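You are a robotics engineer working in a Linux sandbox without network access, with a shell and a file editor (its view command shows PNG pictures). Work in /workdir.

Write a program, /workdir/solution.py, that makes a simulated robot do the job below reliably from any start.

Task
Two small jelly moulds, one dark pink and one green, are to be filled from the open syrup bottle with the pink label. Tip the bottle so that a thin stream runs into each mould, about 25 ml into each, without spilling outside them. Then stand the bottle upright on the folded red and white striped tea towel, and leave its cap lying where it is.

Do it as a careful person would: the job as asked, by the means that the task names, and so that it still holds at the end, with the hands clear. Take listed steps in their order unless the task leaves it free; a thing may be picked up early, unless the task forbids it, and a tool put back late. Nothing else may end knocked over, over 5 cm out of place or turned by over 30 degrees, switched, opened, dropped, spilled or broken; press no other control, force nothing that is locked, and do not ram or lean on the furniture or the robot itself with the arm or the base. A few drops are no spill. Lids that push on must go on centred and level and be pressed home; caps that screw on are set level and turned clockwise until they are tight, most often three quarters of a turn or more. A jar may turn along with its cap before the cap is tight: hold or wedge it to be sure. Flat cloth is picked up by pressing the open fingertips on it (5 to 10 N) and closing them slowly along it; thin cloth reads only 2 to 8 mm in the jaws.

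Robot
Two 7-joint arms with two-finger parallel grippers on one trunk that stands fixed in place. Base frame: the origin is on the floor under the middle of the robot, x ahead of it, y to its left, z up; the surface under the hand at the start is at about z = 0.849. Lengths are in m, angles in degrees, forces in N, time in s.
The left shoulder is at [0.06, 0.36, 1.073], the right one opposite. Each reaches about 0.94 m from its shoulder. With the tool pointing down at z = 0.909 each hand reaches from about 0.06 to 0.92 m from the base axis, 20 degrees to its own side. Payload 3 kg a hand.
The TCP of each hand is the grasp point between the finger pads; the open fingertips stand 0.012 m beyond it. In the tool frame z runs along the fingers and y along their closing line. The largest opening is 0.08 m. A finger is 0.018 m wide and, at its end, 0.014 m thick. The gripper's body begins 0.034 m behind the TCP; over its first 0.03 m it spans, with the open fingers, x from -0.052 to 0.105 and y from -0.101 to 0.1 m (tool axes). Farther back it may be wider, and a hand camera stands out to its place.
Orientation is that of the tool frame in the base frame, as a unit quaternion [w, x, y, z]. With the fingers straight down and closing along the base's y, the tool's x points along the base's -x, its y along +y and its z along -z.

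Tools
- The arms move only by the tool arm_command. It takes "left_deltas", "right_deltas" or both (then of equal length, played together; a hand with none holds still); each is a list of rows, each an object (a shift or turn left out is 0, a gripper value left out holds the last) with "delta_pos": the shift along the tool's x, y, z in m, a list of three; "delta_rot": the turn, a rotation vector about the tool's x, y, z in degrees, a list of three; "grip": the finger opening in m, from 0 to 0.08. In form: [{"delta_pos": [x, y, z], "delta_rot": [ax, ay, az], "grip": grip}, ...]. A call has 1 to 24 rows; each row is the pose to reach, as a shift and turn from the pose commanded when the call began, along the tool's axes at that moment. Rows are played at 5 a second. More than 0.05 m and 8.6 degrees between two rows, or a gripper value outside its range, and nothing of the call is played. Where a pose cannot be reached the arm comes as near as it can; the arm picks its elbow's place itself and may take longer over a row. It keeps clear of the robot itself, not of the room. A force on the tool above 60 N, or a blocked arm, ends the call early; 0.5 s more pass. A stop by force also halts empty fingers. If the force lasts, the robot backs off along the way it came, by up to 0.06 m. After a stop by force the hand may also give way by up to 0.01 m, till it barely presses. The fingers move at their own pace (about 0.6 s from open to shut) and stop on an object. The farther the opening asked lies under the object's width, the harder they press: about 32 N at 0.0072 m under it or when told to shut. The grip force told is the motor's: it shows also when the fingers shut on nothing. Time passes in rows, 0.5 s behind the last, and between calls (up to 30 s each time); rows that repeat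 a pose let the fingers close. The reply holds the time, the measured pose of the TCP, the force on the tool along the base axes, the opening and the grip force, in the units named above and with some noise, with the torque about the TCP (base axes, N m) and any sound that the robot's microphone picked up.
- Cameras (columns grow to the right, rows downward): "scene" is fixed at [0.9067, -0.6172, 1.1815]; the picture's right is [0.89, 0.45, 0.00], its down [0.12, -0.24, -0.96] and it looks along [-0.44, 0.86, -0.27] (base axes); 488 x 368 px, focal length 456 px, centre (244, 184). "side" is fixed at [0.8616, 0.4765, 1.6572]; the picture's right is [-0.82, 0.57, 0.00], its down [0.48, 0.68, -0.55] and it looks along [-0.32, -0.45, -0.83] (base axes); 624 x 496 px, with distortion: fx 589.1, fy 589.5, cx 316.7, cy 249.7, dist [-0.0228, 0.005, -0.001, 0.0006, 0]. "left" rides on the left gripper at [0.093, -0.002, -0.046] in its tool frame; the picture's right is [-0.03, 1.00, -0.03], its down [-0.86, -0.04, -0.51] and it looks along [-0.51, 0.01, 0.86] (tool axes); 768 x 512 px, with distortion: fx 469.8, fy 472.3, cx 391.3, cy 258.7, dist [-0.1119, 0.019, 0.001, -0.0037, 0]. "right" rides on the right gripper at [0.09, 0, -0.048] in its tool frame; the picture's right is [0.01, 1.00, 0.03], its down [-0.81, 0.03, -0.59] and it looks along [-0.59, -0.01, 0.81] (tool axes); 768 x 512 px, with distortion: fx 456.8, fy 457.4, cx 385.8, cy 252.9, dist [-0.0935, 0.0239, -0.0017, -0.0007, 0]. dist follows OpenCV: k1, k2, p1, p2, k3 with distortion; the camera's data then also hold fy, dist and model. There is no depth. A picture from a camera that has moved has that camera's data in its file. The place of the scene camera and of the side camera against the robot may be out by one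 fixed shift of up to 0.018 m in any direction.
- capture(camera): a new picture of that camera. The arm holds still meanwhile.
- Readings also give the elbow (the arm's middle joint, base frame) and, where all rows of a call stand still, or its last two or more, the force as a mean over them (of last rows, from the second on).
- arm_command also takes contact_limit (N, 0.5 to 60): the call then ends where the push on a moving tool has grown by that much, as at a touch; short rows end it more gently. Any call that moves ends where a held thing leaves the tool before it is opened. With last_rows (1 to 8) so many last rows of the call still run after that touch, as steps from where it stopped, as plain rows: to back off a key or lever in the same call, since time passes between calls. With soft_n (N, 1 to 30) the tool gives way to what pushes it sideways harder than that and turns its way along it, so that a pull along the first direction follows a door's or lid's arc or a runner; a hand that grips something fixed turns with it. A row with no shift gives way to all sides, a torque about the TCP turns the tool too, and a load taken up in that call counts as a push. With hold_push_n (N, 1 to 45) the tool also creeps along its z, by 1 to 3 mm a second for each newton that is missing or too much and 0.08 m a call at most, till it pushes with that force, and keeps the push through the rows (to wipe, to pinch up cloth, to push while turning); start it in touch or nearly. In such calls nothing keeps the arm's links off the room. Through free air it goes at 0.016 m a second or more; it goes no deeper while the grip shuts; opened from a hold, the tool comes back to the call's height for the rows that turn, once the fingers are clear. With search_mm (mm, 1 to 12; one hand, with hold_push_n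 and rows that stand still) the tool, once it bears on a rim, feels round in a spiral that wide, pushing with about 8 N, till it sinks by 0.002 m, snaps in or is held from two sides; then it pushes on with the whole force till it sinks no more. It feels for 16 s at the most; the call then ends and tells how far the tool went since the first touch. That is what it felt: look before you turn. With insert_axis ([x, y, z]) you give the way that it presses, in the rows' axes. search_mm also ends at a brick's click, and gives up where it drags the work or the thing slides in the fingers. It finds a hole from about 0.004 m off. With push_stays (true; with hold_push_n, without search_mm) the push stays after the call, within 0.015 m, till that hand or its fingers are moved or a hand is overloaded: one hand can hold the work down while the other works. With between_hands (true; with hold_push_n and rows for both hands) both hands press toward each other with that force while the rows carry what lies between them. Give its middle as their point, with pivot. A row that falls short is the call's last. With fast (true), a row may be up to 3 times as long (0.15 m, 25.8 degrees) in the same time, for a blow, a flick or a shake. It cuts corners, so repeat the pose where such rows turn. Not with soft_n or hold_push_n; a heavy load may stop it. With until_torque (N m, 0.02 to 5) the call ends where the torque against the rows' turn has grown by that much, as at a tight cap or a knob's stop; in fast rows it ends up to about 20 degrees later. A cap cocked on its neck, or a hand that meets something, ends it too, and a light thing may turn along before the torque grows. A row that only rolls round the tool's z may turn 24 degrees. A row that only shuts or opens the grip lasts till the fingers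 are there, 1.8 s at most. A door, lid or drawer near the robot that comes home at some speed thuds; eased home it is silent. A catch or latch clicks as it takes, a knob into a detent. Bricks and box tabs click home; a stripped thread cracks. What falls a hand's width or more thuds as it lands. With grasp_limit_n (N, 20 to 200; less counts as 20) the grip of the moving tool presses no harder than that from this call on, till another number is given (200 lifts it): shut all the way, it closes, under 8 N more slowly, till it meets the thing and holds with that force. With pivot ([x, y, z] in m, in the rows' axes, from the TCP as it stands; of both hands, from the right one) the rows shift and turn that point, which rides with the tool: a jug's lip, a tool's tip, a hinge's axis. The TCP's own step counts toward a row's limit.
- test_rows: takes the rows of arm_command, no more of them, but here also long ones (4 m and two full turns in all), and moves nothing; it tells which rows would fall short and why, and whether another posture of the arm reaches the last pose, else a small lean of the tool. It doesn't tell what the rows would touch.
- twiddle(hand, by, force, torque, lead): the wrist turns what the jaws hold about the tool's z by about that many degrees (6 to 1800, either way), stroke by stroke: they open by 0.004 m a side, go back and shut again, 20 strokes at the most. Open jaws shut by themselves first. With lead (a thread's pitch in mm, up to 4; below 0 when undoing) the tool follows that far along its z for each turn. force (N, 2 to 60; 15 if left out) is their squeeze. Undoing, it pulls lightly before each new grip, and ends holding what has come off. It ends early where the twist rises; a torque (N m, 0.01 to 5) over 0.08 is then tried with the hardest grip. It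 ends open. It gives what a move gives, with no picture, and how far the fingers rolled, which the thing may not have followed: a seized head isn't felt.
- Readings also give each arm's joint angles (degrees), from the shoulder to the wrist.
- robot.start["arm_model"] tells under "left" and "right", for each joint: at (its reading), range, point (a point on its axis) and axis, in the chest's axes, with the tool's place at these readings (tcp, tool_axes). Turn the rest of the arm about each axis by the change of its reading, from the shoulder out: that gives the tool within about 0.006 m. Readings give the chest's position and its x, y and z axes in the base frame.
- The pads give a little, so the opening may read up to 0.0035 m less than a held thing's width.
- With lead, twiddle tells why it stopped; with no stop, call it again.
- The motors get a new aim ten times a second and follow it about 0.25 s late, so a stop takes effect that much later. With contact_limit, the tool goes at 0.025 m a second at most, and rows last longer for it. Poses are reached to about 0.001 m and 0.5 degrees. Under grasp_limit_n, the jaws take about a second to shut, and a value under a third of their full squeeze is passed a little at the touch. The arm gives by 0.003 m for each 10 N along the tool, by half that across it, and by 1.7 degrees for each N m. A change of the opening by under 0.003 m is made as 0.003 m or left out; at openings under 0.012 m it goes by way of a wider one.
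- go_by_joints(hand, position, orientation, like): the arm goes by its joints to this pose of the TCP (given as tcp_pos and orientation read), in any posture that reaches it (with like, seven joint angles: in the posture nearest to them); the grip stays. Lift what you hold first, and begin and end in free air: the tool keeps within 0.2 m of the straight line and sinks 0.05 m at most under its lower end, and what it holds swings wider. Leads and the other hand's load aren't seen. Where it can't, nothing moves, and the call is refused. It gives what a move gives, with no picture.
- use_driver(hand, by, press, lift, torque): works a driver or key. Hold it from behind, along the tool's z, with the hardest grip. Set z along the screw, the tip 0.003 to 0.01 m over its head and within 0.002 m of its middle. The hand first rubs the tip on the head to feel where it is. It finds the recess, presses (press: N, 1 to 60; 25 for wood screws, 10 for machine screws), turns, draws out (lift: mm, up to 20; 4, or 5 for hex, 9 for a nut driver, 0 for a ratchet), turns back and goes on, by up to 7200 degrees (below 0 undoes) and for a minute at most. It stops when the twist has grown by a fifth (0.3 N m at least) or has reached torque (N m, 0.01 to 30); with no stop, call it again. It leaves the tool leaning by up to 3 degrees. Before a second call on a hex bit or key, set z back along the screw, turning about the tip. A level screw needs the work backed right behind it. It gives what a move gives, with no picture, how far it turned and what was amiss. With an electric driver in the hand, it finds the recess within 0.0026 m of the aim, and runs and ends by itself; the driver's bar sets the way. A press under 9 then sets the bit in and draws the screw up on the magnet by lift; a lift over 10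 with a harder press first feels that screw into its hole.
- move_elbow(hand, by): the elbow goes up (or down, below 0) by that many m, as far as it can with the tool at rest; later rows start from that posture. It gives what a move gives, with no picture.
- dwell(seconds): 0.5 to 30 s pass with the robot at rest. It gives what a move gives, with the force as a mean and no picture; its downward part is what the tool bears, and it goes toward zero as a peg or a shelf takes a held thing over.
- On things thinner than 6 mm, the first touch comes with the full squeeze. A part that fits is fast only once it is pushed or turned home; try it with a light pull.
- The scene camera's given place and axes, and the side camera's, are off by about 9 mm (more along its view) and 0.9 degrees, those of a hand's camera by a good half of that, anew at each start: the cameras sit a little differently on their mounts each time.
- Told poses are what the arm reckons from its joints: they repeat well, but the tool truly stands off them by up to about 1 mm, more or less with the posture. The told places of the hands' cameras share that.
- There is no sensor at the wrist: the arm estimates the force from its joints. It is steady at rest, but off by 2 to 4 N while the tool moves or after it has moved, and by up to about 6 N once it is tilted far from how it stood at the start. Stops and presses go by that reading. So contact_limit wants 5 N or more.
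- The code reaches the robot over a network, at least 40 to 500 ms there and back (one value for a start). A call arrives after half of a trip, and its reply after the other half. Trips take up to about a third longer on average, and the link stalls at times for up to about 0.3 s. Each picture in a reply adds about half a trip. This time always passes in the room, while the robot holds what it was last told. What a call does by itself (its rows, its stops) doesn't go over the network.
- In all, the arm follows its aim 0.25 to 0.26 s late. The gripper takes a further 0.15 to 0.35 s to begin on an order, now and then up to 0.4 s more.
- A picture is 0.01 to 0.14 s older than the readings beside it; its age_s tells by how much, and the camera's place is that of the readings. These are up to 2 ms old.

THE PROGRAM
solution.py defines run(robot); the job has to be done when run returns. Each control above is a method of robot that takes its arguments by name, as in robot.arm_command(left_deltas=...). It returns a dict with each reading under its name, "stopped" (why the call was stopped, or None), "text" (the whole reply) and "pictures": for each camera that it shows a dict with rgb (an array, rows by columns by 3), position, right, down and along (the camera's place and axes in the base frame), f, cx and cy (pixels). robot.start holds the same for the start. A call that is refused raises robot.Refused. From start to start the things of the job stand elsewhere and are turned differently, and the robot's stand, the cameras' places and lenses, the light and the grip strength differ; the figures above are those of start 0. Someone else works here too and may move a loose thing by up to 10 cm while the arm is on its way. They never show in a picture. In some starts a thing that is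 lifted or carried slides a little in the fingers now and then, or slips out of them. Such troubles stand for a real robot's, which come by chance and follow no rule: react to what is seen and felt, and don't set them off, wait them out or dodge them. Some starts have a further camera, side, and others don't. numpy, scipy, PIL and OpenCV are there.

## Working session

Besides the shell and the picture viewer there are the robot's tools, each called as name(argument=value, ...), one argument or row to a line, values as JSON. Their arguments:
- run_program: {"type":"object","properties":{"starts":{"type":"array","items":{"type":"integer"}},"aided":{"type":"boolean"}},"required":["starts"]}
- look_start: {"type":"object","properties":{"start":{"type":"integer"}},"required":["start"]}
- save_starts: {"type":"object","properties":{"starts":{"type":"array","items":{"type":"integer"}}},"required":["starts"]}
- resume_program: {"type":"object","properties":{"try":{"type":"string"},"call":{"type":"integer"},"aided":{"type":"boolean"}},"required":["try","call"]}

Start 0 reads:
clock: 0.0
left_tcp_pos: [0.4829, 0.3981, 1.1985]
left_orientation: [0.0, 0.0, 1.0, 0.0]
left_force: [0.0, 0.0, 0.0]
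left_wrist_torque: [0.0, 0.0, 0.0]
left_opening: 0.08
left_grip_force: 0.1
left_joint angles: [-3.3, -24.5, -1.5, 125.1, -0.6, 79.4, -4.6]
left_elbow: [0.004, 0.3589, 1.395]
right_tcp_pos: [0.539, -0.1317, 1.1263]
right_orientation: [0.0, -0.001, 1.0, 0.0]
right_force: [0.0, 0.0, 0.0]
right_wrist_torque: [0.0, 0.0, 0.0]
right_opening: 0.08
right_grip_force: 0.0
right_joint angles: [20.1, -5.0, 5.2, 116.2, 0.5, 68.8, 25.1]
right_elbow: [0.1083, -0.3342, 1.3951]
chest position: [0.0001, 0.0001, 1.0731]
chest axes: [[1.0, 0.0004, 0.0], [-0.0004, 1.0, 0.0], [0.0, 0.0, 1.0]]
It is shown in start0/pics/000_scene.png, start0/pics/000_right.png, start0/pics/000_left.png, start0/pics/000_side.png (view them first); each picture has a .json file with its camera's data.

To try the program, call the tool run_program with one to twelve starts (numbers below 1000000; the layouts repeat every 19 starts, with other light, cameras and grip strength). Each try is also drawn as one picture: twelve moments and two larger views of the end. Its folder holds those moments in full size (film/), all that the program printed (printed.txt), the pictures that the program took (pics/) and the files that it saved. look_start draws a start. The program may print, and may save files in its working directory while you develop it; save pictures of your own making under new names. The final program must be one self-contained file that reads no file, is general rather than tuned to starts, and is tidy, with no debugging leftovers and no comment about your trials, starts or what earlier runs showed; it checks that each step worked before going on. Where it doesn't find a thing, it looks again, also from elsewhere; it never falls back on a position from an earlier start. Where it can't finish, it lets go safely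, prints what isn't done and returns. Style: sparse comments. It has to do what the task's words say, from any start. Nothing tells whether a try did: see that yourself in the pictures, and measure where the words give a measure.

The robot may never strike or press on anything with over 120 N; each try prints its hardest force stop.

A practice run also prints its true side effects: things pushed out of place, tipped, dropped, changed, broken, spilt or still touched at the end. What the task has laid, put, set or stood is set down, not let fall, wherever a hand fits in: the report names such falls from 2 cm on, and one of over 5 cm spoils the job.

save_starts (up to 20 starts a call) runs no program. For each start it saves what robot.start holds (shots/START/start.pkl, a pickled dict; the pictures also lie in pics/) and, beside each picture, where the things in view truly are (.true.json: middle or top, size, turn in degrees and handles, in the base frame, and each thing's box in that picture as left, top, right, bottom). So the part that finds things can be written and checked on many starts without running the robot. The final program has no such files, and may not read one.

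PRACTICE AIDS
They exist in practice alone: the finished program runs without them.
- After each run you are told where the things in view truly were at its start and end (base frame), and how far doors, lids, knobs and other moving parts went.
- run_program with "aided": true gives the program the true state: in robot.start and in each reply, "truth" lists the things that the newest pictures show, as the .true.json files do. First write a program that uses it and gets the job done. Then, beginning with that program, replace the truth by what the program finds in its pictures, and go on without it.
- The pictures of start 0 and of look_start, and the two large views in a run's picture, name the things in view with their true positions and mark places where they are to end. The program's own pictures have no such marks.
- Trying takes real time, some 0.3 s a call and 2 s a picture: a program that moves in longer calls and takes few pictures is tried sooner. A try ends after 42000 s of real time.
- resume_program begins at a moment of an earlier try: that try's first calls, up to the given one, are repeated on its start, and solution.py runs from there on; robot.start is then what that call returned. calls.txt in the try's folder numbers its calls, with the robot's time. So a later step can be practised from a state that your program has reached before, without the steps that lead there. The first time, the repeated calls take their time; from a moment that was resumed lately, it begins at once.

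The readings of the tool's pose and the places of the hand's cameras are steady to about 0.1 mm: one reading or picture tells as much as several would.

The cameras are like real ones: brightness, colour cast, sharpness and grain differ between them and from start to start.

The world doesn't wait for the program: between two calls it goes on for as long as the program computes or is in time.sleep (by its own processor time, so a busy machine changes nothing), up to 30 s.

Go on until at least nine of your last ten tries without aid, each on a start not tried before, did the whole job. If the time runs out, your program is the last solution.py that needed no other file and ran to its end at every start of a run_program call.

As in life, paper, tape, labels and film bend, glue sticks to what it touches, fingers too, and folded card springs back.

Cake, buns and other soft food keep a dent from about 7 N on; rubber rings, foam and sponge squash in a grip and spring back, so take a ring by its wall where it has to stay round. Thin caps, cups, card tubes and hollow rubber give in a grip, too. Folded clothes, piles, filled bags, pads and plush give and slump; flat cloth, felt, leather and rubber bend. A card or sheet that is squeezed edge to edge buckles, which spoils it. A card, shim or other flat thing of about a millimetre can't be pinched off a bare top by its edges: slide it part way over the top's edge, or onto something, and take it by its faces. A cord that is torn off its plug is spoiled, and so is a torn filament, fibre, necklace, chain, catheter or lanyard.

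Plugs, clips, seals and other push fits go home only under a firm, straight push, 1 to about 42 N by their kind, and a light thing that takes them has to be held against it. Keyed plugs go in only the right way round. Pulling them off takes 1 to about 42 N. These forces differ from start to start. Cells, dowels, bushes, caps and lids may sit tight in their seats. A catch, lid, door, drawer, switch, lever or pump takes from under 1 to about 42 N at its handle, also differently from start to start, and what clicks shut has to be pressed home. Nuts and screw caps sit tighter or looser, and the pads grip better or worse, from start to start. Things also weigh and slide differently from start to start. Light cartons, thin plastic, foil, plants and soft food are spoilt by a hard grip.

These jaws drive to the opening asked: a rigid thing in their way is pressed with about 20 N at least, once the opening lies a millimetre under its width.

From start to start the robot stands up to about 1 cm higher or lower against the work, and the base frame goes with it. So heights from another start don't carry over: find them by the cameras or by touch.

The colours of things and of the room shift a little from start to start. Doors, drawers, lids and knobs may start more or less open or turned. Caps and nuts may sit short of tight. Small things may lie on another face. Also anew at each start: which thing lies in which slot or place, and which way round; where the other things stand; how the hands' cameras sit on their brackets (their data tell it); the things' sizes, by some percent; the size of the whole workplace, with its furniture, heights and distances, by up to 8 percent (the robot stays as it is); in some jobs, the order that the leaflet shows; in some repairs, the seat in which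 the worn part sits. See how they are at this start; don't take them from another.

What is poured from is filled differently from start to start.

```bash
cd /workdir; ls -laR . | head -50; for f in start0/pics/*.json; do echo $f; cat $f; echo; done; nproc; python3 -V
```

```text
.:
total 16
drwxr-xr-x  4 agent agent 4096 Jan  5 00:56 .
drwxr-xr-x 22 root  root  4096 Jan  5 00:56 ..
drwxr-xr-x  2 agent agent 4096 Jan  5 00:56 pics
drwxr-xr-x  3 agent agent 4096 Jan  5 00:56 start0

./pics:
total 8
drwxr-xr-x 2 agent agent 4096 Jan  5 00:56 .
drwxr-xr-x 4 agent agent 4096 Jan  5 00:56 ..

./start0:
total 12
drwxr-xr-x 3 agent agent 4096 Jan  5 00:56 .
drwxr-xr-x 4 agent agent 4096 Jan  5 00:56 ..
drwxr-xr-x 2 agent agent 4096 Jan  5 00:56 pics

./start0/pics:
total 1596
drwxr-xr-x 2 agent agent   4096 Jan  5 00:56 .
drwxr-xr-x 3 agent agent   4096 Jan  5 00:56 ..
-rw-r--r-- 1 agent agent    275 Jan  1  1970 000_left.json
-rw-r--r-- 1 agent agent 375484 Jan  1  1970 000_left.png
-rw-r--r-- 1 agent agent    281 Jan  1  1970 000_right.json
-rw-r--r-- 1 agent agent 500612 Jan  1  1970 000_right.png
-rw-r--r-- 1 agent agent    197 Jan  1  1970 000_scene.json
-rw-r--r-- 1 agent agent 277968 Jan  1  1970 000_scene.png
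-rw-r--r-- 1 agent agent    274 Jan  1  1970 000_side.json
-rw-r--r-- 1 agent agent 449982 Jan  1  1970 000_side.png
start0/pics/000_left.json
{"position": [0.3903, 0.3962, 1.2443], "right": [0.0317, 0.9991, 0.0292], "down": [0.8575, -0.0422, 0.5127], "along": [0.5134, 0.0088, -0.8581], "f": 469.8, "cx": 391.3, "cy": 258.7, "fy": 472.3, "dist": [-0.1119, 0.019, 0.001, -0.0037, 0], "model": "radial", "age_s": 0.037}
start0/pics/000_right.json
{"position": [0.4495, -0.1324, 1.1731], "right": [-0.0133, 0.9995, -0.0277], "down": [0.8063, 0.0271, 0.5908], "along": [0.5914, -0.0145, -0.8063], "f": 456.8, "cx": 385.8, "cy": 252.9, "fy": 457.4, "dist": [-0.0935, 0.0239, -0.0017, -0.0007, 0], "model": "radial", "age_s": 0.029}
start0/pics/000_scene.json
{"position": [0.9067, -0.6172, 1.1815], "right": [0.8907, 0.4545, 0.0], "down": [0.1215, -0.2382, -0.9636], "along": [-0.438, 0.8583, -0.2674], "f": 455.6, "cx": 244.0, "cy": 184.0, "age_s": 0.026}
start0/pics/000_side.json
{"position": [0.8616, 0.4765, 1.6572], "right": [-0.8195, 0.5731, 0.0], "down": [0.4771, 0.6821, -0.5542], "along": [-0.3176, -0.4541, -0.8324], "f": 589.1, "cx": 316.7, "cy": 249.7, "fy": 589.5, "dist": [-0.0228, 0.005, -0.001, 0.0006, 0], "model": "radial", "age_s": 0.05}
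2
Python 3.13.15
```

View /workdir/start0/pics/000_scene.png

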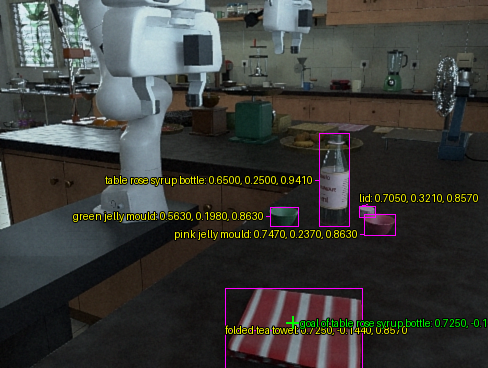

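View /workdir/start0/pics/000_right.png

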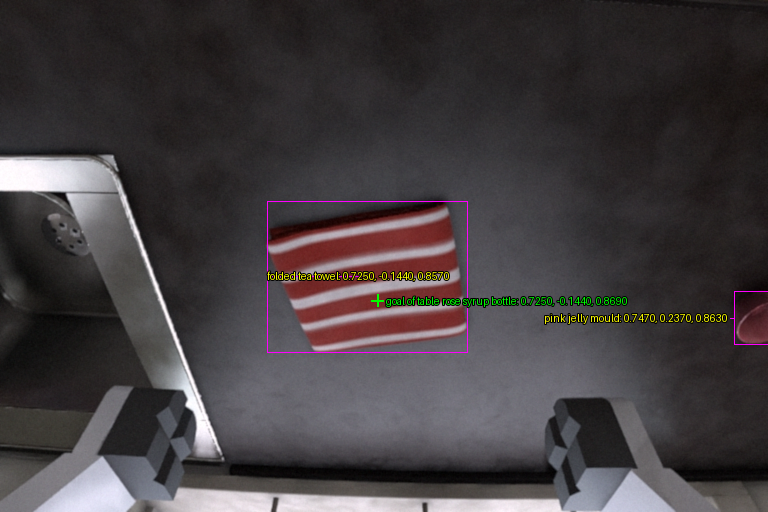

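View /workdir/start0/pics/000_left.png

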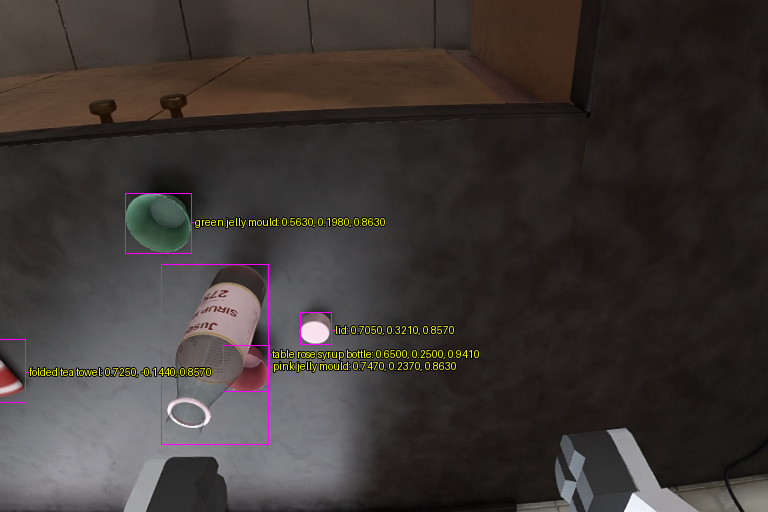

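View /workdir/start0/pics/000_side.png

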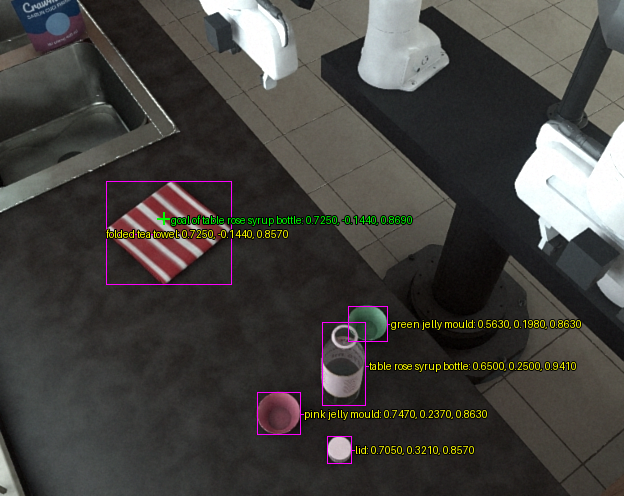

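save_starts(
  starts=[0,1,2,3,4,5,6,7,8,9,10,11,12,13,14,15,16,17,18,19],
)

```text
shots/0: start.pkl, pics/000_scene.true.json, pics/000_right.true.json, pics/000_left.true.json, pics/000_side.true.json
shots/1: start.pkl, pics/000_scene.true.json, pics/000_right.true.json, pics/000_left.true.json, pics/000_side.true.json
shots/2: start.pkl, pics/000_scene.true.json, pics/000_right.true.json, pics/000_left.true.json, pics/000_side.true.json
shots/3: start.pkl, pics/000_scene.true.json, pics/000_right.true.json, pics/000_left.true.json, pics/000_side.true.json
shots/4: start.pkl, pics/000_scene.true.json, pics/000_right.true.json, pics/000_left.true.json, pics/000_side.true.json
shots/5: start.pkl, pics/000_scene.true.json, pics/000_right.true.json, pics/000_left.true.json, pics/000_side.true.json
shots/6: start.pkl, pics/000_scene.true.json, pics/000_right.true.json, pics/000_left.true.json, pics/000_side.true.json
shots/7: start.pkl, pics/000_scene.true.json, pics/000_right.true.json, pics/000_left.true.json, pics/000_side.true.json
shots/8: start.pkl, pics/000_scene.true.json, pics/000_right.true.json, pics/000_left.true.json, pics/000_side.true.json
shots/9: start.pkl, pics/000_scene.true.json, pics/000_right.true.json, pics/000_left.true.json, pics/000_side.true.json
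shots/10: start.pkl, pics/000_scene.true.json, pics/000_right.true.json, pics/000_left.true.json, pics/000_side.true.json
shots/11: start.pkl, pics/000_scene.true.json, pics/000_right.true.json, pics/000_left.true.json, pics/000_side.true.json
shots/12: start.pkl, pics/000_scene.true.json, pics/000_right.true.json, pics/000_left.true.json, pics/000_side.true.json
shots/13: start.pkl, pics/000_scene.true.json, pics/000_right.true.json, pics/000_left.true.json, pics/000_side.true.json
shots/14: start.pkl, pics/000_scene.true.json, pics/000_right.true.json, pics/000_left.true.json, pics/000_side.true.json
shots/15: start.pkl, pics/000_scene.true.json, pics/000_right.true.json, pics/000_left.true.json, pics/000_side.true.json
shots/16: start.pkl, pics/000_scene.true.json, pics/000_right.true.json, pics/000_left.true.json, pics/000_side.true.json
shots/17: start.pkl, pics/000_scene.true.json, pics/000_right.true.json, pics/000_left.true.json, pics/000_side.true.json
shots/18: start.pkl, pics/000_scene.true.json, pics/000_right.true.json, pics/000_left.true.json, pics/000_side.true.json
shots/19: start.pkl, pics/000_scene.true.json, pics/000_right.true.json, pics/000_left.true.json, pics/000_side.true.json
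```

```bash
cd /workdir; ls shots/0 shots/0/pics shots/1/pics; cat shots/0/pics/000_side.true.json; python3 -c "
import pickle
d=pickle.load(open('shots/0/start.pkl','rb'))
for k,v in d.items():
    if k=='pictures':
        for c,p in v.items(): print(c,{a:(b if a!='rgb' else (b.shape,b.dtype)) for a,b in p.items()})
    else: print(k,':',v)
"; pip list 2>/dev/null; free -g; which gcc g++ cc
```

```text
shots/0:
pics
start.pkl

shots/0/pics:
000_left.json
000_left.png
000_left.true.json
000_right.json
000_right.png
000_right.true.json
000_scene.json
000_scene.png
000_scene.true.json
000_side.json
000_side.png
000_side.true.json

shots/1/pics:
000_left.json
000_left.png
000_left.true.json
000_right.json
000_right.png
000_right.true.json
000_scene.json
000_scene.png
000_scene.true.json
000_side.json
000_side.png
000_side.true.json
{"time_s": 0.0, "things": [{"name": "table rose syrup bottle", "centre": [0.65, 0.25, 0.941], "size": [0.055, 0.055, 0.184], "yaw": -55.0, "tilt": 0, "foot_top_z": [0.849, 1.034], "box": [322, 321, 365, 405]}, {"name": "pink jelly mould", "centre": [0.747, 0.237, 0.863], "size": [0.059, 0.051, 0.027], "yaw": 60.0, "tilt": 0, "foot_top_z": [0.849, 0.876], "box": [257, 392, 300, 434]}, {"name": "green jelly mould", "centre": [0.563, 0.198, 0.863], "size": [0.059, 0.051, 0.027], "yaw": 0.0, "tilt": 0, "foot_top_z": [0.849, 0.876], "box": [348, 306, 387, 341]}, {"name": "folded tea towel", "centre": [0.725, -0.144, 0.857], "corners": [[0.673, -0.236, 0.86], [0.811, -0.206, 0.86], [0.778, -0.051, 0.86], [0.639, -0.081, 0.86]], "top_z": 0.865, "box": [106, 181, 231, 284]}, {"name": "lid", "centre": [0.705, 0.321, 0.857], "size": [0.031, 0.031, 0.016], "yaw": -153.0, "tilt": 0, "foot_top_z": [0.849, 0.865], "box": [327, 436, 351, 463]}]}stopped : None
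text : clock: 0.0
left_tcp_pos: [0.4829, 0.3981, 1.1985]
left_orientation: [0.0, 0.0, 1.0, 0.0]
left_force: [0.0, 0.0, 0.0]
left_wrist_torque: [0.0, 0.0, 0.0]
left_opening: 0.08
left_grip_force: 0.1
left_joint angles: [-3.3, -24.5, -1.5, 125.1, -0.6, 79.4, -4.6]
left_elbow: [0.004, 0.3589, 1.395]
right_tcp_pos: [0.539, -0.1317, 1.1263]
right_orientation: [0.0, -0.001, 1.0, 0.0]
right_force: [0.0, 0.0, 0.0]
right_wrist_torque: [0.0, 0.0, 0.0]
right_opening: 0.08
right_grip_force: 0.0
right_joint angles: [20.1, -5.0, 5.2, 116.2, 0.5, 68.8, 25.1]
right_elbow: [0.1083, -0.3342, 1.3951]
chest position: [0.0001, 0.0001, 1.0731]
chest axes: [[1.0, 0.0004, 0.0], [-0.0004, 1.0, 0.0], [0.0, 0.0, 1.0]]
clock : 0.0
left_tcp_pos : [0.4829, 0.3981, 1.1985]
left_orientation : [0.0, 0.0, 1.0, 0.0]
left_force : [0.0, 0.0, 0.0]
left_wrist_torque : [0.0, 0.0, 0.0]
left_opening : 0.08
left_grip_force : 0.1
left_joint angles : [-3.3, -24.5, -1.5, 125.1, -0.6, 79.4, -4.6]
left_elbow : [0.004, 0.3589, 1.395]
right_tcp_pos : [0.539, -0.1317, 1.1263]
right_orientation : [0.0, -0.001, 1.0, 0.0]
right_force : [0.0, 0.0, 0.0]
right_wrist_torque : [0.0, 0.0, 0.0]
right_opening : 0.08
right_grip_force : 0.0
right_joint angles : [20.1, -5.0, 5.2, 116.2, 0.5, 68.8, 25.1]
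right_elbow : [0.1083, -0.3342, 1.3951]
chest position : [0.0001, 0.0001, 1.0731]
chest axes : [[1.0, 0.0004, 0.0], [-0.0004, 1.0, 0.0], [0.0, 0.0, 1.0]]
scene {'position': array([ 0.9067, -0.6172,  1.1815]), 'right': array([0.8907, 0.4545, 0.    ]), 'down': array([ 0.1215, -0.2382, -0.9636]), 'along': array([-0.438 ,  0.8583, -0.2674]), 'f': 455.6, 'cx': 244.0, 'cy': 184.0, 'age_s': 0.026, 'rgb': ((368, 488, 3), dtype('uint8'))}
right {'position': array([ 0.4495, -0.1324,  1.1731]), 'right': array([-0.0133,  0.9995, -0.0277]), 'down': array([0.8063, 0.0271, 0.5908]), 'along': array([ 0.5914, -0.0145, -0.8063]), 'f': 456.8, 'cx': 385.8, 'cy': 252.9, 'fy': 457.4, 'dist': array([-0.0935,  0.0239, -0.0017, -0.0007,  0.    ]), 'model': 'radial', 'age_s': 0.029, 'rgb': ((512, 768, 3), dtype('uint8'))}
left {'position': array([0.3903, 0.3962, 1.2443]), 'right': array([0.0317, 0.9991, 0.0292]), 'down': array([ 0.8575, -0.0422,  0.5127]), 'along': array([ 0.5134,  0.0088, -0.8581]), 'f': 469.8, 'cx': 391.3, 'cy': 258.7, 'fy': 472.3, 'dist': array([-0.1119,  0.019 ,  0.001 , -0.0037,  0.    ]), 'model': 'radial', 'age_s': 0.037, 'rgb': ((512, 768, 3), dtype('uint8'))}
side {'position': array([0.8616, 0.4765, 1.6572]), 'right': array([-0.8195,  0.5731,  0.    ]), 'down': array([ 0.4771,  0.6821, -0.5542]), 'along': array([-0.3176, -0.4541, -0.8324]), 'f': 589.1, 'cx': 316.7, 'cy': 249.7, 'fy': 589.5, 'dist': array([-0.0228,  0.005 , -0.001 ,  0.0006,  0.    ]), 'model': 'radial', 'age_s': 0.05, 'rgb': ((496, 624, 3), dtype('uint8'))}
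arm_model : {'left': {'at': [-3.27, -24.51, -1.53, 125.08, -0.63, 79.39, -4.6], 'range': [[-164.0, 164.0], [-99.0, 99.0], [-164.0, 164.0], [6.0, 174.0], [-164.0, 164.0], [-33.0, 179.0], [-209.0, 119.0]], 'point': [[0.06, 0.36, 0.0], [0.06, 0.36, 0.0], [-0.0709, 0.3525, 0.2875], [0.0039, 0.359, 0.3217], [0.3952, 0.391, 0.3323], [0.3952, 0.391, 0.3323], [0.483, 0.398, 0.2254]], 'axis': [[0.0, 0.0, -1.0], [-0.057, 0.9984, 0.0], [0.4141, 0.0236, -0.9099], [-0.0813, 0.9966, -0.0111], [-0.9799, -0.0779, 0.1836], [-0.0793, 0.9969, -0.0002], [-0.0005, 0.0002, 1.0]], 'slides': [False, False, False, False, False, False, False], 'tcp': [0.4831, 0.398, 0.1254], 'tool_axes': [[-1.0, 0.001, -0.0005], [0.001, 1.0, -0.0002], [0.0005, -0.0002, -1.0]]}, 'right': {'at': [20.13, -5.02, 5.15, 116.18, 0.47, 68.83, 25.05], 'range': [[-164.0, 164.0], [-99.0, 99.0], [-164.0, 164.0], [6.0, 174.0], [-164.0, 164.0], [-33.0, 179.0], [-209.0, 119.0]], 'point': [[0.06, -0.36, 0.0], [0.06, -0.36, 0.0], [0.034, -0.3695, 0.3148], [0.1083, -0.3344, 0.322], [0.4593, -0.1693, 0.2602], [0.4593, -0.1693, 0.2602], [0.539, -0.132, 0.1532]], 'axis': [[0.0, 0.0, 1.0], [-0.3442, 0.9389, 0.0], [-0.0821, -0.0301, 0.9962], [-0.4268, 0.9043, -0.0079], [0.8445, 0.3954, -0.3612], [-0.4241, 0.9056, -0.0002], [0.0, -0.0002, -1.0]], 'slides': [False, False, False, False, False, False, False], 'tcp': [0.539, -0.132, 0.0532], 'tool_axes': [[-1.0, -0.0007, 0.0], [-0.0007, 1.0, -0.0002], [0.0, -0.0002, -1.0]]}}
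               total        used        free      shared  buff/cache   available
Mem:               3           0           3           0           0           3
Swap:              0           0           0which: no gcc in (/usr/local/sbin:/usr/local/bin:/usr/sbin:/usr/bin:/sbin:/bin)
which: no g++ in (/usr/local/sbin:/usr/local/bin:/usr/sbin:/usr/bin:/sbin:/bin)
which: no cc in (/usr/local/sbin:/usr/local/bin:/usr/sbin:/usr/bin:/sbin:/bin)
```

```bash
cd /workdir; cat > summ.py <<'E'
import json,glob,pickle,sys,os
import numpy as np
def truth(s):
    T={}
    for f in glob.glob(f'shots/{s}/pics/*.true.json'):
        cam=f.split('_')[-1].split('.')[0]
        for t in json.load(open(f))['things']:
            T.setdefault(t['name'],dict(t,cams=[]))['cams'].append(cam)
    return T
if __name__=='__main__':
  for s in map(int,sys.argv[1:]):
    d=pickle.load(open(f'shots/{s}/start.pkl','rb'))
    print('---',s,list(d['pictures']),'L',d['left_tcp_pos'],d['left_orientation'],'R',d['right_tcp_pos'],d['right_orientation'],'chest',d['chest position'], 'scene',d['pictures']['scene']['position'], d['pictures']['scene']['rgb'].shape,d['pictures']['left']['rgb'].shape)
    for n,t in truth(s).items():
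        print('  ',n,t['centre'],t.get('size'),t.get('yaw'),t.get('foot_top_z',t.get('top_z')),t['cams'])
E
python3 summ.py $(seq 0 19); python3 -c "
import cv2,scipy,numpy;print(cv2.__version__,scipy.__version__,numpy.__version__)
import importlib
for m in 'matplotlib sklearn torch numba'.split():
    print(m, importlib.util.find_spec(m) is not None)"
```

```text
--- 0 ['scene', 'right', 'left', 'side'] L [0.4829, 0.3981, 1.1985] [0.0, 0.0, 1.0, 0.0] R [0.539, -0.1317, 1.1263] [0.0, -0.001, 1.0, 0.0] chest [0.0001, 0.0001, 1.0731] scene [ 0.9067 -0.6172  1.1815] (368, 488, 3) (512, 768, 3)
   table rose syrup bottle [0.65, 0.25, 0.941] [0.055, 0.055, 0.184] -55.0 [0.849, 1.034] ['side', 'scene', 'right', 'left']
   pink jelly mould [0.747, 0.237, 0.863] [0.059, 0.051, 0.027] 60.0 [0.849, 0.876] ['side', 'scene', 'right', 'left']
   green jelly mould [0.563, 0.198, 0.863] [0.059, 0.051, 0.027] 0.0 [0.849, 0.876] ['side', 'scene', 'right', 'left']
   folded tea towel [0.725, -0.144, 0.857] None None 0.865 ['side', 'scene', 'right', 'left']
   lid [0.705, 0.321, 0.857] [0.031, 0.031, 0.016] -153.0 [0.849, 0.865] ['side', 'scene', 'right', 'left']
--- 1 ['scene', 'right', 'left', 'side'] L [0.4713, 0.3311, 1.138] [0.0, 0.0, 1.0, 0.0] R [0.4806, -0.0661, 1.2307] [0.0, 0.0, 1.0, 0.0] chest [-0.0002, 0.0, 1.0732] scene [ 0.7133 -0.6532  1.2811] (368, 488, 3) (512, 768, 3)
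   table rose syrup bottle [0.721, 0.488, 0.965] [0.056, 0.056, 0.188] 15.0 [0.871, 1.059] ['side', 'scene', 'right', 'left']
   pink jelly mould [0.865, 0.228, 0.885] [0.06, 0.052, 0.027] 85.0 [0.871, 0.899] ['side', 'scene', 'right', 'left']
   green jelly mould [0.601, -0.095, 0.885] [0.06, 0.052, 0.027] 90.0 [0.871, 0.899] ['side', 'scene', 'right', 'left']
   folded tea towel [0.826, -0.037, 0.879] None None 0.888 ['side', 'scene', 'right', 'left']
--- 2 ['scene', 'right', 'left', 'side'] L [0.4805, 0.4546, 1.191] [0.0, 0.0, 1.0, 0.0] R [0.5617, -0.0382, 1.157] [0.0, 0.0, 1.0, 0.0] chest [0.0, -0.0001, 1.073] scene [ 0.9126 -0.5106  1.3566] (368, 488, 3) (512, 768, 3)
   table rose syrup bottle [0.577, 0.408, 0.988] [0.057, 0.057, 0.192] 62.0 [0.892, 1.084] ['side', 'scene', 'right', 'left']
   pink jelly mould [0.584, 0.169, 0.906] [0.061, 0.053, 0.028] 175.0 [0.892, 0.92] ['side', 'scene', 'right', 'left']
   green jelly mould [0.579, 0.272, 0.906] [0.061, 0.053, 0.028] 132.0 [0.892, 0.92] ['side', 'scene', 'right', 'left']
   folded tea towel [0.834, 0.331, 0.9] None None 0.908 ['side', 'scene', 'right', 'left']
   lid [0.803, 0.519, 0.9] [0.032, 0.032, 0.016] -115.0 [0.892, 0.908] ['side', 'scene', 'right', 'left']
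--- 3 ['scene', 'right', 'left', 'side'] L [0.4721, 0.2128, 1.1696] [0.0, -0.001, 1.0, 0.0] R [0.6357, -0.2648, 1.1984] [0.001, -0.001, 1.0, 0.0] chest [0.0002, 0.0, 1.0731] scene [ 0.8905 -0.876   1.2042] (368, 488, 3) (512, 768, 3)
   table rose syrup bottle [0.56, 0.218, 0.958] [0.056, 0.056, 0.188] -66.0 [0.864, 1.052] ['side', 'scene', 'right', 'left']
   pink jelly mould [0.581, -0.145, 0.878] [0.06, 0.052, 0.027] -78.0 [0.864, 0.891] ['side', 'scene', 'right', 'left']
   green jelly mould [0.595, -0.345, 0.878] [0.06, 0.052, 0.027] 5.0 [0.864, 0.891] ['side', 'scene', 'right', 'left']
   folded tea towel [0.872, 0.134, 0.872] None None 0.88 ['side', 'scene', 'right', 'left']
--- 4 ['scene', 'right', 'left', 'side'] L [0.6096, 0.1654, 1.2145] [0.0, 0.0, 1.0, 0.0] R [0.5129, -0.258, 1.2027] [-0.001, 0.002, 1.0, 0.0] chest [-0.0, 0.0, 1.0728] scene [ 0.8547 -0.8616  1.1678] (368, 488, 3) (512, 768, 3)
   table rose syrup bottle [0.638, 0.118, 0.944] [0.055, 0.055, 0.185] -26.0 [0.852, 1.037] ['side', 'scene', 'right', 'left']
   pink jelly mould [0.503, -0.053, 0.865] [0.059, 0.051, 0.027] -53.0 [0.852, 0.879] ['side', 'scene', 'right', 'left']
   green jelly mould [0.51, -0.299, 0.865] [0.059, 0.051, 0.027] -75.0 [0.852, 0.879] ['side', 'scene', 'right', 'left']
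   folded tea towel [0.858, -0.056, 0.86] None None 0.868 ['side', 'scene', 'right', 'left']
   lid [0.832, 0.135, 0.86] [0.031, 0.031, 0.016] 126.0 [0.852, 0.868] ['side', 'scene', 'right', 'left']
--- 5 ['scene', 'right', 'left', 'side'] L [0.5053, 0.4089, 1.2104] [-0.001, -0.001, 1.0, 0.0] R [0.5822, -0.0653, 1.1904] [0.0, 0.0, 1.0, 0.0] chest [0.0, -0.0001, 1.0727] scene [ 0.772  -0.6674  1.3882] (368, 488, 3) (512, 768, 3)
   table rose syrup bottle [0.667, 0.302, 0.963] [0.056, 0.056, 0.188] -68.0 [0.869, 1.057] ['side', 'scene', 'right', 'left']
   pink jelly mould [0.655, 0.084, 0.882] [0.06, 0.052, 0.027] 67.0 [0.869, 0.896] ['side', 'scene', 'right', 'left']
   green jelly mould [0.589, -0.097, 0.882] [0.06, 0.052, 0.027] -18.0 [0.869, 0.896] ['side', 'scene', 'right', 'left']
   folded tea towel [0.901, 0.312, 0.877] None None 0.885 ['side', 'scene', 'right', 'left']
   lid [0.778, 0.502, 0.877] [0.032, 0.032, 0.016] 167.0 [0.869, 0.885] ['side', 'scene', 'right', 'left']
--- 6 ['scene', 'right', 'left', 'side'] L [0.444, 0.5071, 1.174] [0.0, 0.0, 1.0, 0.0] R [0.4846, 0.0266, 1.2149] [0.0, 0.0, 1.0, 0.0] chest [-0.0001, -0.0001, 1.073] scene [-0.1491  0.9261  1.3351] (368, 488, 3) (512, 768, 3)
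   table rose syrup bottle [0.503, 0.52, 0.968] [0.056, 0.056, 0.188] -19.0 [0.874, 1.062] ['side', 'scene', 'right', 'left']
   pink jelly mould [0.498, 0.718, 0.887] [0.06, 0.052, 0.027] 174.0 [0.874, 0.901] ['side', 'scene', 'right', 'left']
   green jelly mould [0.492, 0.33, 0.887] [0.06, 0.052, 0.027] 42.0 [0.874, 0.901] ['side', 'scene', 'right', 'left']
   folded tea towel [0.818, 0.584, 0.882] None None 0.89 ['side', 'scene', 'right', 'left']
--- 7 ['scene', 'right', 'left', 'side'] L [0.3648, 0.6489, 1.1775] [0.0, 0.0, 1.0, 0.0] R [0.5487, -0.2308, 1.1887] [0.0, 0.0, 1.0, 0.0] chest [-0.0, 0.0, 1.0729] scene [ 0.1563 -0.6441  1.3139] (368, 488, 3) (512, 768, 3)
   table rose syrup bottle [0.828, 0.276, 0.98] [0.057, 0.057, 0.192] 90.0 [0.884, 1.076] ['side', 'scene', 'right', 'left']
   pink jelly mould [0.743, 0.055, 0.898] [0.061, 0.053, 0.028] -61.0 [0.884, 0.912] ['side', 'scene', 'right', 'left']
   green jelly mould [0.574, -0.088, 0.898] [0.061, 0.053, 0.028] -63.0 [0.884, 0.912] ['side', 'scene', 'right', 'left']
   folded tea towel [0.848, -0.216, 0.892] None None 0.901 ['side', 'scene', 'right', 'left']
   fried pasty [0.355, 0.963, 0.9] [0.082, 0.039, 0.022] -151.0 [0.888, 0.911] ['side', 'side', 'scene', 'scene', 'right', 'right', 'left', 'left']
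--- 8 ['scene', 'right', 'left', 'side'] L [0.5477, -0.0894, 1.1418] [0.0, 0.0, 1.0, 0.0] R [0.3967, -0.4489, 1.2175] [0.0, 0.0, 1.0, 0.0] chest [0.0001, 0.0002, 1.0728] scene [ 0.1677 -1.0601  1.3714] (368, 488, 3) (512, 768, 3)
   table rose syrup bottle [0.586, -0.136, 0.974] [0.057, 0.057, 0.191] -91.0 [0.879, 1.07] ['side', 'scene', 'right', 'left']
   pink jelly mould [0.671, -0.197, 0.893] [0.061, 0.053, 0.028] 148.0 [0.879, 0.906] ['side', 'scene', 'right', 'left']
   green jelly mould [0.394, -0.426, 0.893] [0.061, 0.053, 0.028] -30.0 [0.879, 0.906] ['side', 'scene', 'right', 'left']
   folded tea towel [0.813, -0.488, 0.887] None None 0.895 ['side', 'scene', 'right', 'left']
--- 9 ['scene', 'right', 'left', 'side'] L [0.5466, 0.2381, 1.2092] [0.0, -0.001, 1.0, 0.0] R [0.533, -0.2011, 1.2033] [0.0, 0.0, 1.0, 0.0] chest [-0.0, -0.0002, 1.0729] scene [0.9943 0.7315 1.3839] (368, 488, 3) (512, 768, 3)
   table rose syrup bottle [0.574, 0.243, 0.959] [0.056, 0.056, 0.188] -27.0 [0.865, 1.053] ['side', 'scene', 'right', 'left']
   pink jelly mould [0.581, -0.054, 0.879] [0.06, 0.052, 0.027] -10.0 [0.865, 0.892] ['side', 'scene', 'right', 'left']
   green jelly mould [0.794, -0.241, 0.879] [0.06, 0.052, 0.027] 141.0 [0.865, 0.892] ['side', 'scene', 'right', 'left']
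   folded tea towel [0.943, 0.078, 0.873] None None 0.881 ['side', 'scene', 'right', 'left']
   lid [0.827, 0.243, 0.873] [0.032, 0.032, 0.016] -180.0 [0.865, 0.881] ['side', 'scene', 'right', 'left']
--- 10 ['scene', 'right', 'left', 'side'] L [0.465, 0.4157, 1.2145] [0.0, 0.001, 1.0, 0.001] R [0.6088, -0.0807, 1.1741] [0.0, 0.0, 1.0, 0.0] chest [-0.0, -0.0001, 1.073] scene [ 0.6582 -0.6269  1.2695] (368, 488, 3) (512, 768, 3)
   table rose syrup bottle [0.667, 0.359, 0.984] [0.057, 0.057, 0.192] -119.0 [0.888, 1.08] ['side', 'scene', 'right', 'left']
   pink jelly mould [0.797, 0.414, 0.902] [0.061, 0.053, 0.028] -168.0 [0.888, 0.916] ['side', 'scene', 'right', 'left']
   green jelly mould [0.585, 0.007, 0.902] [0.061, 0.053, 0.028] -69.0 [0.888, 0.916] ['side', 'scene', 'right', 'left']
   folded tea towel [0.84, 0.023, 0.896] None None 0.904 ['side', 'scene', 'right', 'left']
--- 11 ['scene', 'right', 'left', 'side'] L [0.5139, 0.082, 1.1848] [0.0, 0.0, 1.0, 0.0] R [0.5126, -0.2878, 1.192] [-0.001, 0.0, 1.0, 0.0] chest [-0.0001, -0.0, 1.0729] scene [ 0.3181 -0.7969  1.2937] (368, 488, 3) (512, 768, 3)
   table rose syrup bottle [0.773, -0.063, 0.953] [0.056, 0.056, 0.188] 37.0 [0.859, 1.047] ['side', 'scene', 'right', 'left']
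   pink jelly mould [0.66, -0.182, 0.872] [0.06, 0.052, 0.027] -35.0 [0.859, 0.886] ['side', 'scene', 'right', 'left']
   green jelly mould [0.66, -0.054, 0.872] [0.06, 0.052, 0.027] -172.0 [0.859, 0.886] ['side', 'scene', 'right', 'left']
   folded tea towel [0.846, -0.317, 0.867] None None 0.875 ['side', 'scene', 'right', 'left']
   lid [0.762, 0.15, 0.867] [0.032, 0.032, 0.016] -125.0 [0.859, 0.875] ['side', 'scene', 'right', 'left']
--- 12 ['scene', 'right', 'left', 'side'] L [0.4844, -0.0282, 1.2121] [0.0, 0.0, 1.0, -0.001] R [0.3874, -0.4102, 1.1409] [0.0, 0.0, 1.0, 0.0] chest [0.0002, 0.0, 1.0732] scene [ 0.0078 -1.1644  1.3856] (368, 488, 3) (512, 768, 3)
   table rose syrup bottle [0.515, -0.35, 0.953] [0.055, 0.055, 0.184] 134.0 [0.86, 1.045] ['side', 'scene', 'right', 'left']
   pink jelly mould [0.522, -0.575, 0.874] [0.059, 0.051, 0.027] -98.0 [0.86, 0.887] ['side', 'scene', 'right', 'left']
   green jelly mould [0.284, -0.724, 0.874] [0.059, 0.051, 0.027] 178.0 [0.86, 0.887] ['side', 'scene', 'right', 'left']
   folded tea towel [0.73, -0.479, 0.868] None None 0.876 ['side', 'scene', 'right', 'left']
--- 13 ['scene', 'right', 'left', 'side'] L [0.4966, 0.3137, 1.1819] [0.0, 0.0, 1.0, 0.0] R [0.5802, -0.1549, 1.1788] [0.0, 0.0, 1.0, 0.0] chest [0.0, -0.0, 1.0731] scene [ 0.7105 -0.7054  1.4138] (368, 488, 3) (512, 768, 3)
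   table rose syrup bottle [0.775, 0.391, 0.979] [0.057, 0.057, 0.191] 59.0 [0.884, 1.075] ['side', 'scene', 'right', 'left']
   pink jelly mould [0.832, 0.132, 0.897] [0.061, 0.053, 0.028] -88.0 [0.884, 0.911] ['side', 'scene', 'right', 'left']
   green jelly mould [0.675, -0.181, 0.897] [0.061, 0.053, 0.028] 126.0 [0.884, 0.911] ['side', 'scene', 'right', 'left']
   folded tea towel [0.939, -0.058, 0.892] None None 0.9 ['side', 'scene', 'right', 'left']
--- 14 ['scene', 'right', 'left', 'side'] L [0.4703, 0.2941, 1.2332] [0.0, 0.0, 1.0, 0.0] R [0.6273, -0.1675, 1.1692] [0.0, 0.0, 1.0, 0.0] chest [0.0, -0.0001, 1.073] scene [1.0089 1.3279 1.3178] (368, 488, 3) (512, 768, 3)
   table rose syrup bottle [0.61, 0.496, 0.985] [0.057, 0.057, 0.193] -32.0 [0.889, 1.081] ['side', 'scene', 'right', 'left']
   pink jelly mould [0.749, 0.271, 0.903] [0.061, 0.053, 0.028] 112.0 [0.889, 0.917] ['side', 'scene', 'right', 'left']
   green jelly mould [0.925, -0.102, 0.903] [0.061, 0.053, 0.028] -18.0 [0.889, 0.917] ['side', 'scene', 'right', 'left']
   folded tea towel [0.937, 0.106, 0.897] None None 0.905 ['side', 'scene', 'right', 'left']
--- 15 ['scene', 'right', 'left', 'side'] L [0.5971, 0.2994, 1.1176] [0.0, 0.0, 1.0, 0.0] R [0.6213, -0.1874, 1.1942] [0.0, 0.0, 1.0, 0.0] chest [0.0001, -0.0002, 1.073] scene [ 0.2553 -0.6681  1.3772] (368, 488, 3) (512, 768, 3)
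   table rose syrup bottle [0.755, 0.299, 0.949] [0.055, 0.055, 0.184] -24.0 [0.856, 1.041] ['side', 'scene', 'right', 'left']
   pink jelly mould [0.686, 0.15, 0.87] [0.059, 0.051, 0.027] 123.0 [0.856, 0.883] ['side', 'scene', 'right', 'left']
   green jelly mould [0.527, -0.164, 0.87] [0.059, 0.051, 0.027] 3.0 [0.856, 0.883] ['side', 'scene', 'right', 'left']
   folded tea towel [0.903, 0.011, 0.864] None None 0.872 ['side', 'scene', 'right', 'left']
   lid [0.883, 0.35, 0.864] [0.031, 0.031, 0.016] 164.0 [0.856, 0.872] ['side', 'scene', 'right', 'left']
--- 16 ['scene', 'right', 'left', 'side'] L [0.4773, 0.3735, 1.2102] [0.0, -0.001, 1.0, 0.0] R [0.5265, -0.0706, 1.2375] [0.0, 0.0, 1.0, 0.0] chest [0.0001, -0.0001, 1.0729] scene [ 0.2187 -0.5678  1.4043] (368, 488, 3) (512, 768, 3)
   table rose syrup bottle [0.578, 0.44, 0.983] [0.057, 0.057, 0.191] -78.0 [0.887, 1.078] ['side', 'scene', 'right', 'left']
   pink jelly mould [0.549, 0.265, 0.901] [0.061, 0.053, 0.028] -7.0 [0.887, 0.915] ['side', 'scene', 'right', 'left']
   green jelly mould [0.685, -0.191, 0.901] [0.061, 0.053, 0.028] -25.0 [0.887, 0.915] ['side', 'scene', 'right', 'left']
   folded tea towel [0.732, 0.177, 0.895] None None 0.903 ['side', 'scene', 'right', 'left']
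   lid [0.716, 0.435, 0.895] [0.032, 0.032, 0.016] -123.0 [0.887, 0.903] ['side', 'scene', 'right', 'left']
--- 17 ['scene', 'right', 'left', 'side'] L [0.5898, 0.1851, 1.2] [-0.001, -0.002, 1.0, 0.0] R [0.5634, -0.3418, 1.2007] [0.0, 0.0, 1.0, 0.0] chest [-0.0002, 0.0001, 1.0729] scene [-0.0089 -0.9532  1.5207] (368, 488, 3) (512, 768, 3)
   table rose syrup bottle [0.655, 0.181, 0.938] [0.054, 0.054, 0.183] 51.0 [0.846, 1.029] ['side', 'scene', 'right', 'left']
   pink jelly mould [0.603, -0.041, 0.86] [0.058, 0.05, 0.026] -18.0 [0.846, 0.873] ['side', 'scene', 'right', 'left']
   green jelly mould [0.524, -0.296, 0.86] [0.058, 0.05, 0.026] -159.0 [0.846, 0.873] ['side', 'scene', 'right', 'left']
   folded tea towel [0.851, -0.293, 0.854] None None 0.862 ['side', 'scene', 'right', 'left']
   lid [0.848, 0.063, 0.854] [0.031, 0.031, 0.016] -152.0 [0.846, 0.862] ['side', 'scene', 'right', 'left']
--- 18 ['scene', 'right', 'left', 'side'] L [0.4835, -0.0361, 1.1911] [0.0, 0.0, 1.0, 0.0] R [0.3489, -0.4394, 1.1597] [0.0, 0.0, 1.0, 0.0] chest [-0.0001, -0.0001, 1.0731] scene [-0.4191 -1.1448  1.3802] (368, 488, 3) (512, 768, 3)
   table rose syrup bottle [0.481, -0.263, 0.972] [0.056, 0.056, 0.188] -160.0 [0.878, 1.066] ['side', 'scene', 'right', 'left']
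   pink jelly mould [0.358, -0.497, 0.892] [0.06, 0.052, 0.027] 87.0 [0.878, 0.905] ['side', 'scene', 'right', 'left']
   green jelly mould [0.261, -0.606, 0.892] [0.06, 0.052, 0.027] 30.0 [0.878, 0.905] ['side', 'scene', 'right', 'left']
   folded tea towel [0.561, -0.73, 0.886] None None 0.894 ['side', 'scene', 'right', 'left']
--- 19 ['scene', 'right', 'left', 'side'] L [0.5673, 0.3294, 1.2067] [-0.001, 0.0, 1.0, 0.0] R [0.5696, -0.1018, 1.1292] [0.002, -0.001, 1.0, 0.0] chest [-0.0001, 0.0001, 1.0729] scene [ 0.3217 -0.6282  1.3343] (368, 488, 3) (512, 768, 3)
   table rose syrup bottle [0.65, 0.25, 0.941] [0.055, 0.055, 0.184] -55.0 [0.849, 1.034] ['side', 'scene', 'right', 'left']
   pink jelly mould [0.747, 0.237, 0.863] [0.059, 0.051, 0.027] 60.0 [0.849, 0.876] ['side', 'scene', 'right', 'left']
   green jelly mould [0.563, 0.198, 0.863] [0.059, 0.051, 0.027] 0.0 [0.849, 0.876] ['side', 'scene', 'right', 'left']
   folded tea towel [0.725, -0.144, 0.857] None None 0.865 ['side', 'scene', 'right', 'left']
   lid [0.705, 0.321, 0.857] [0.031, 0.031, 0.016] -153.0 [0.849, 0.865] ['side', 'scene', 'right', 'left']
4.12.0 1.16.1 2.3.5
matplotlib False
sklearn False
torch False
numba False
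```

```bash
cd /workdir; mkdir -p v; cat > mont.py <<'E'
import sys,cv2,numpy as np
def mont(ims,cols,w,out,labels=None):
    T=[]
    h=int(w*ims[0].shape[0]/ims[0].shape[1])
    for i,im in enumerate(ims):
        t=cv2.resize(im,(w,h),interpolation=cv2.INTER_AREA if w<im.shape[1] else cv2.INTER_CUBIC)
        if labels: cv2.putText(t,str(labels[i]),(5,18),0,0.55,(0,255,255),1)
        T.append(t)
    while len(T)%cols: T.append(np.zeros_like(T[0]))
    cv2.imwrite(out,np.vstack([np.hstack(T[i:i+cols]) for i in range(0,len(T),cols)]))
if __name__=='__main__':
    out,cols,w=sys.argv[1],int(sys.argv[2]),int(sys.argv[3])
    fs=sys.argv[4:]
    mont([cv2.imread(f) for f in fs],cols,w,out,[f.replace('pics/','')[-28:] for f in fs])
E
python3 mont.py v/side.png 5 400 $(for i in $(seq 0 19); do echo shots/$i/pics/000_side.png; done)
python3 mont.py v/scene.png 5 400 $(for i in $(seq 0 19); do echo shots/$i/pics/000_scene.png; done)
python3 mont.py v/left.png 5 400 $(for i in $(seq 0 19); do echo shots/$i/pics/000_left.png; done)
python3 mont.py v/right.png 5 400 $(for i in $(seq 0 19); do echo shots/$i/pics/000_right.png; done)
```

```text
(no output)
```

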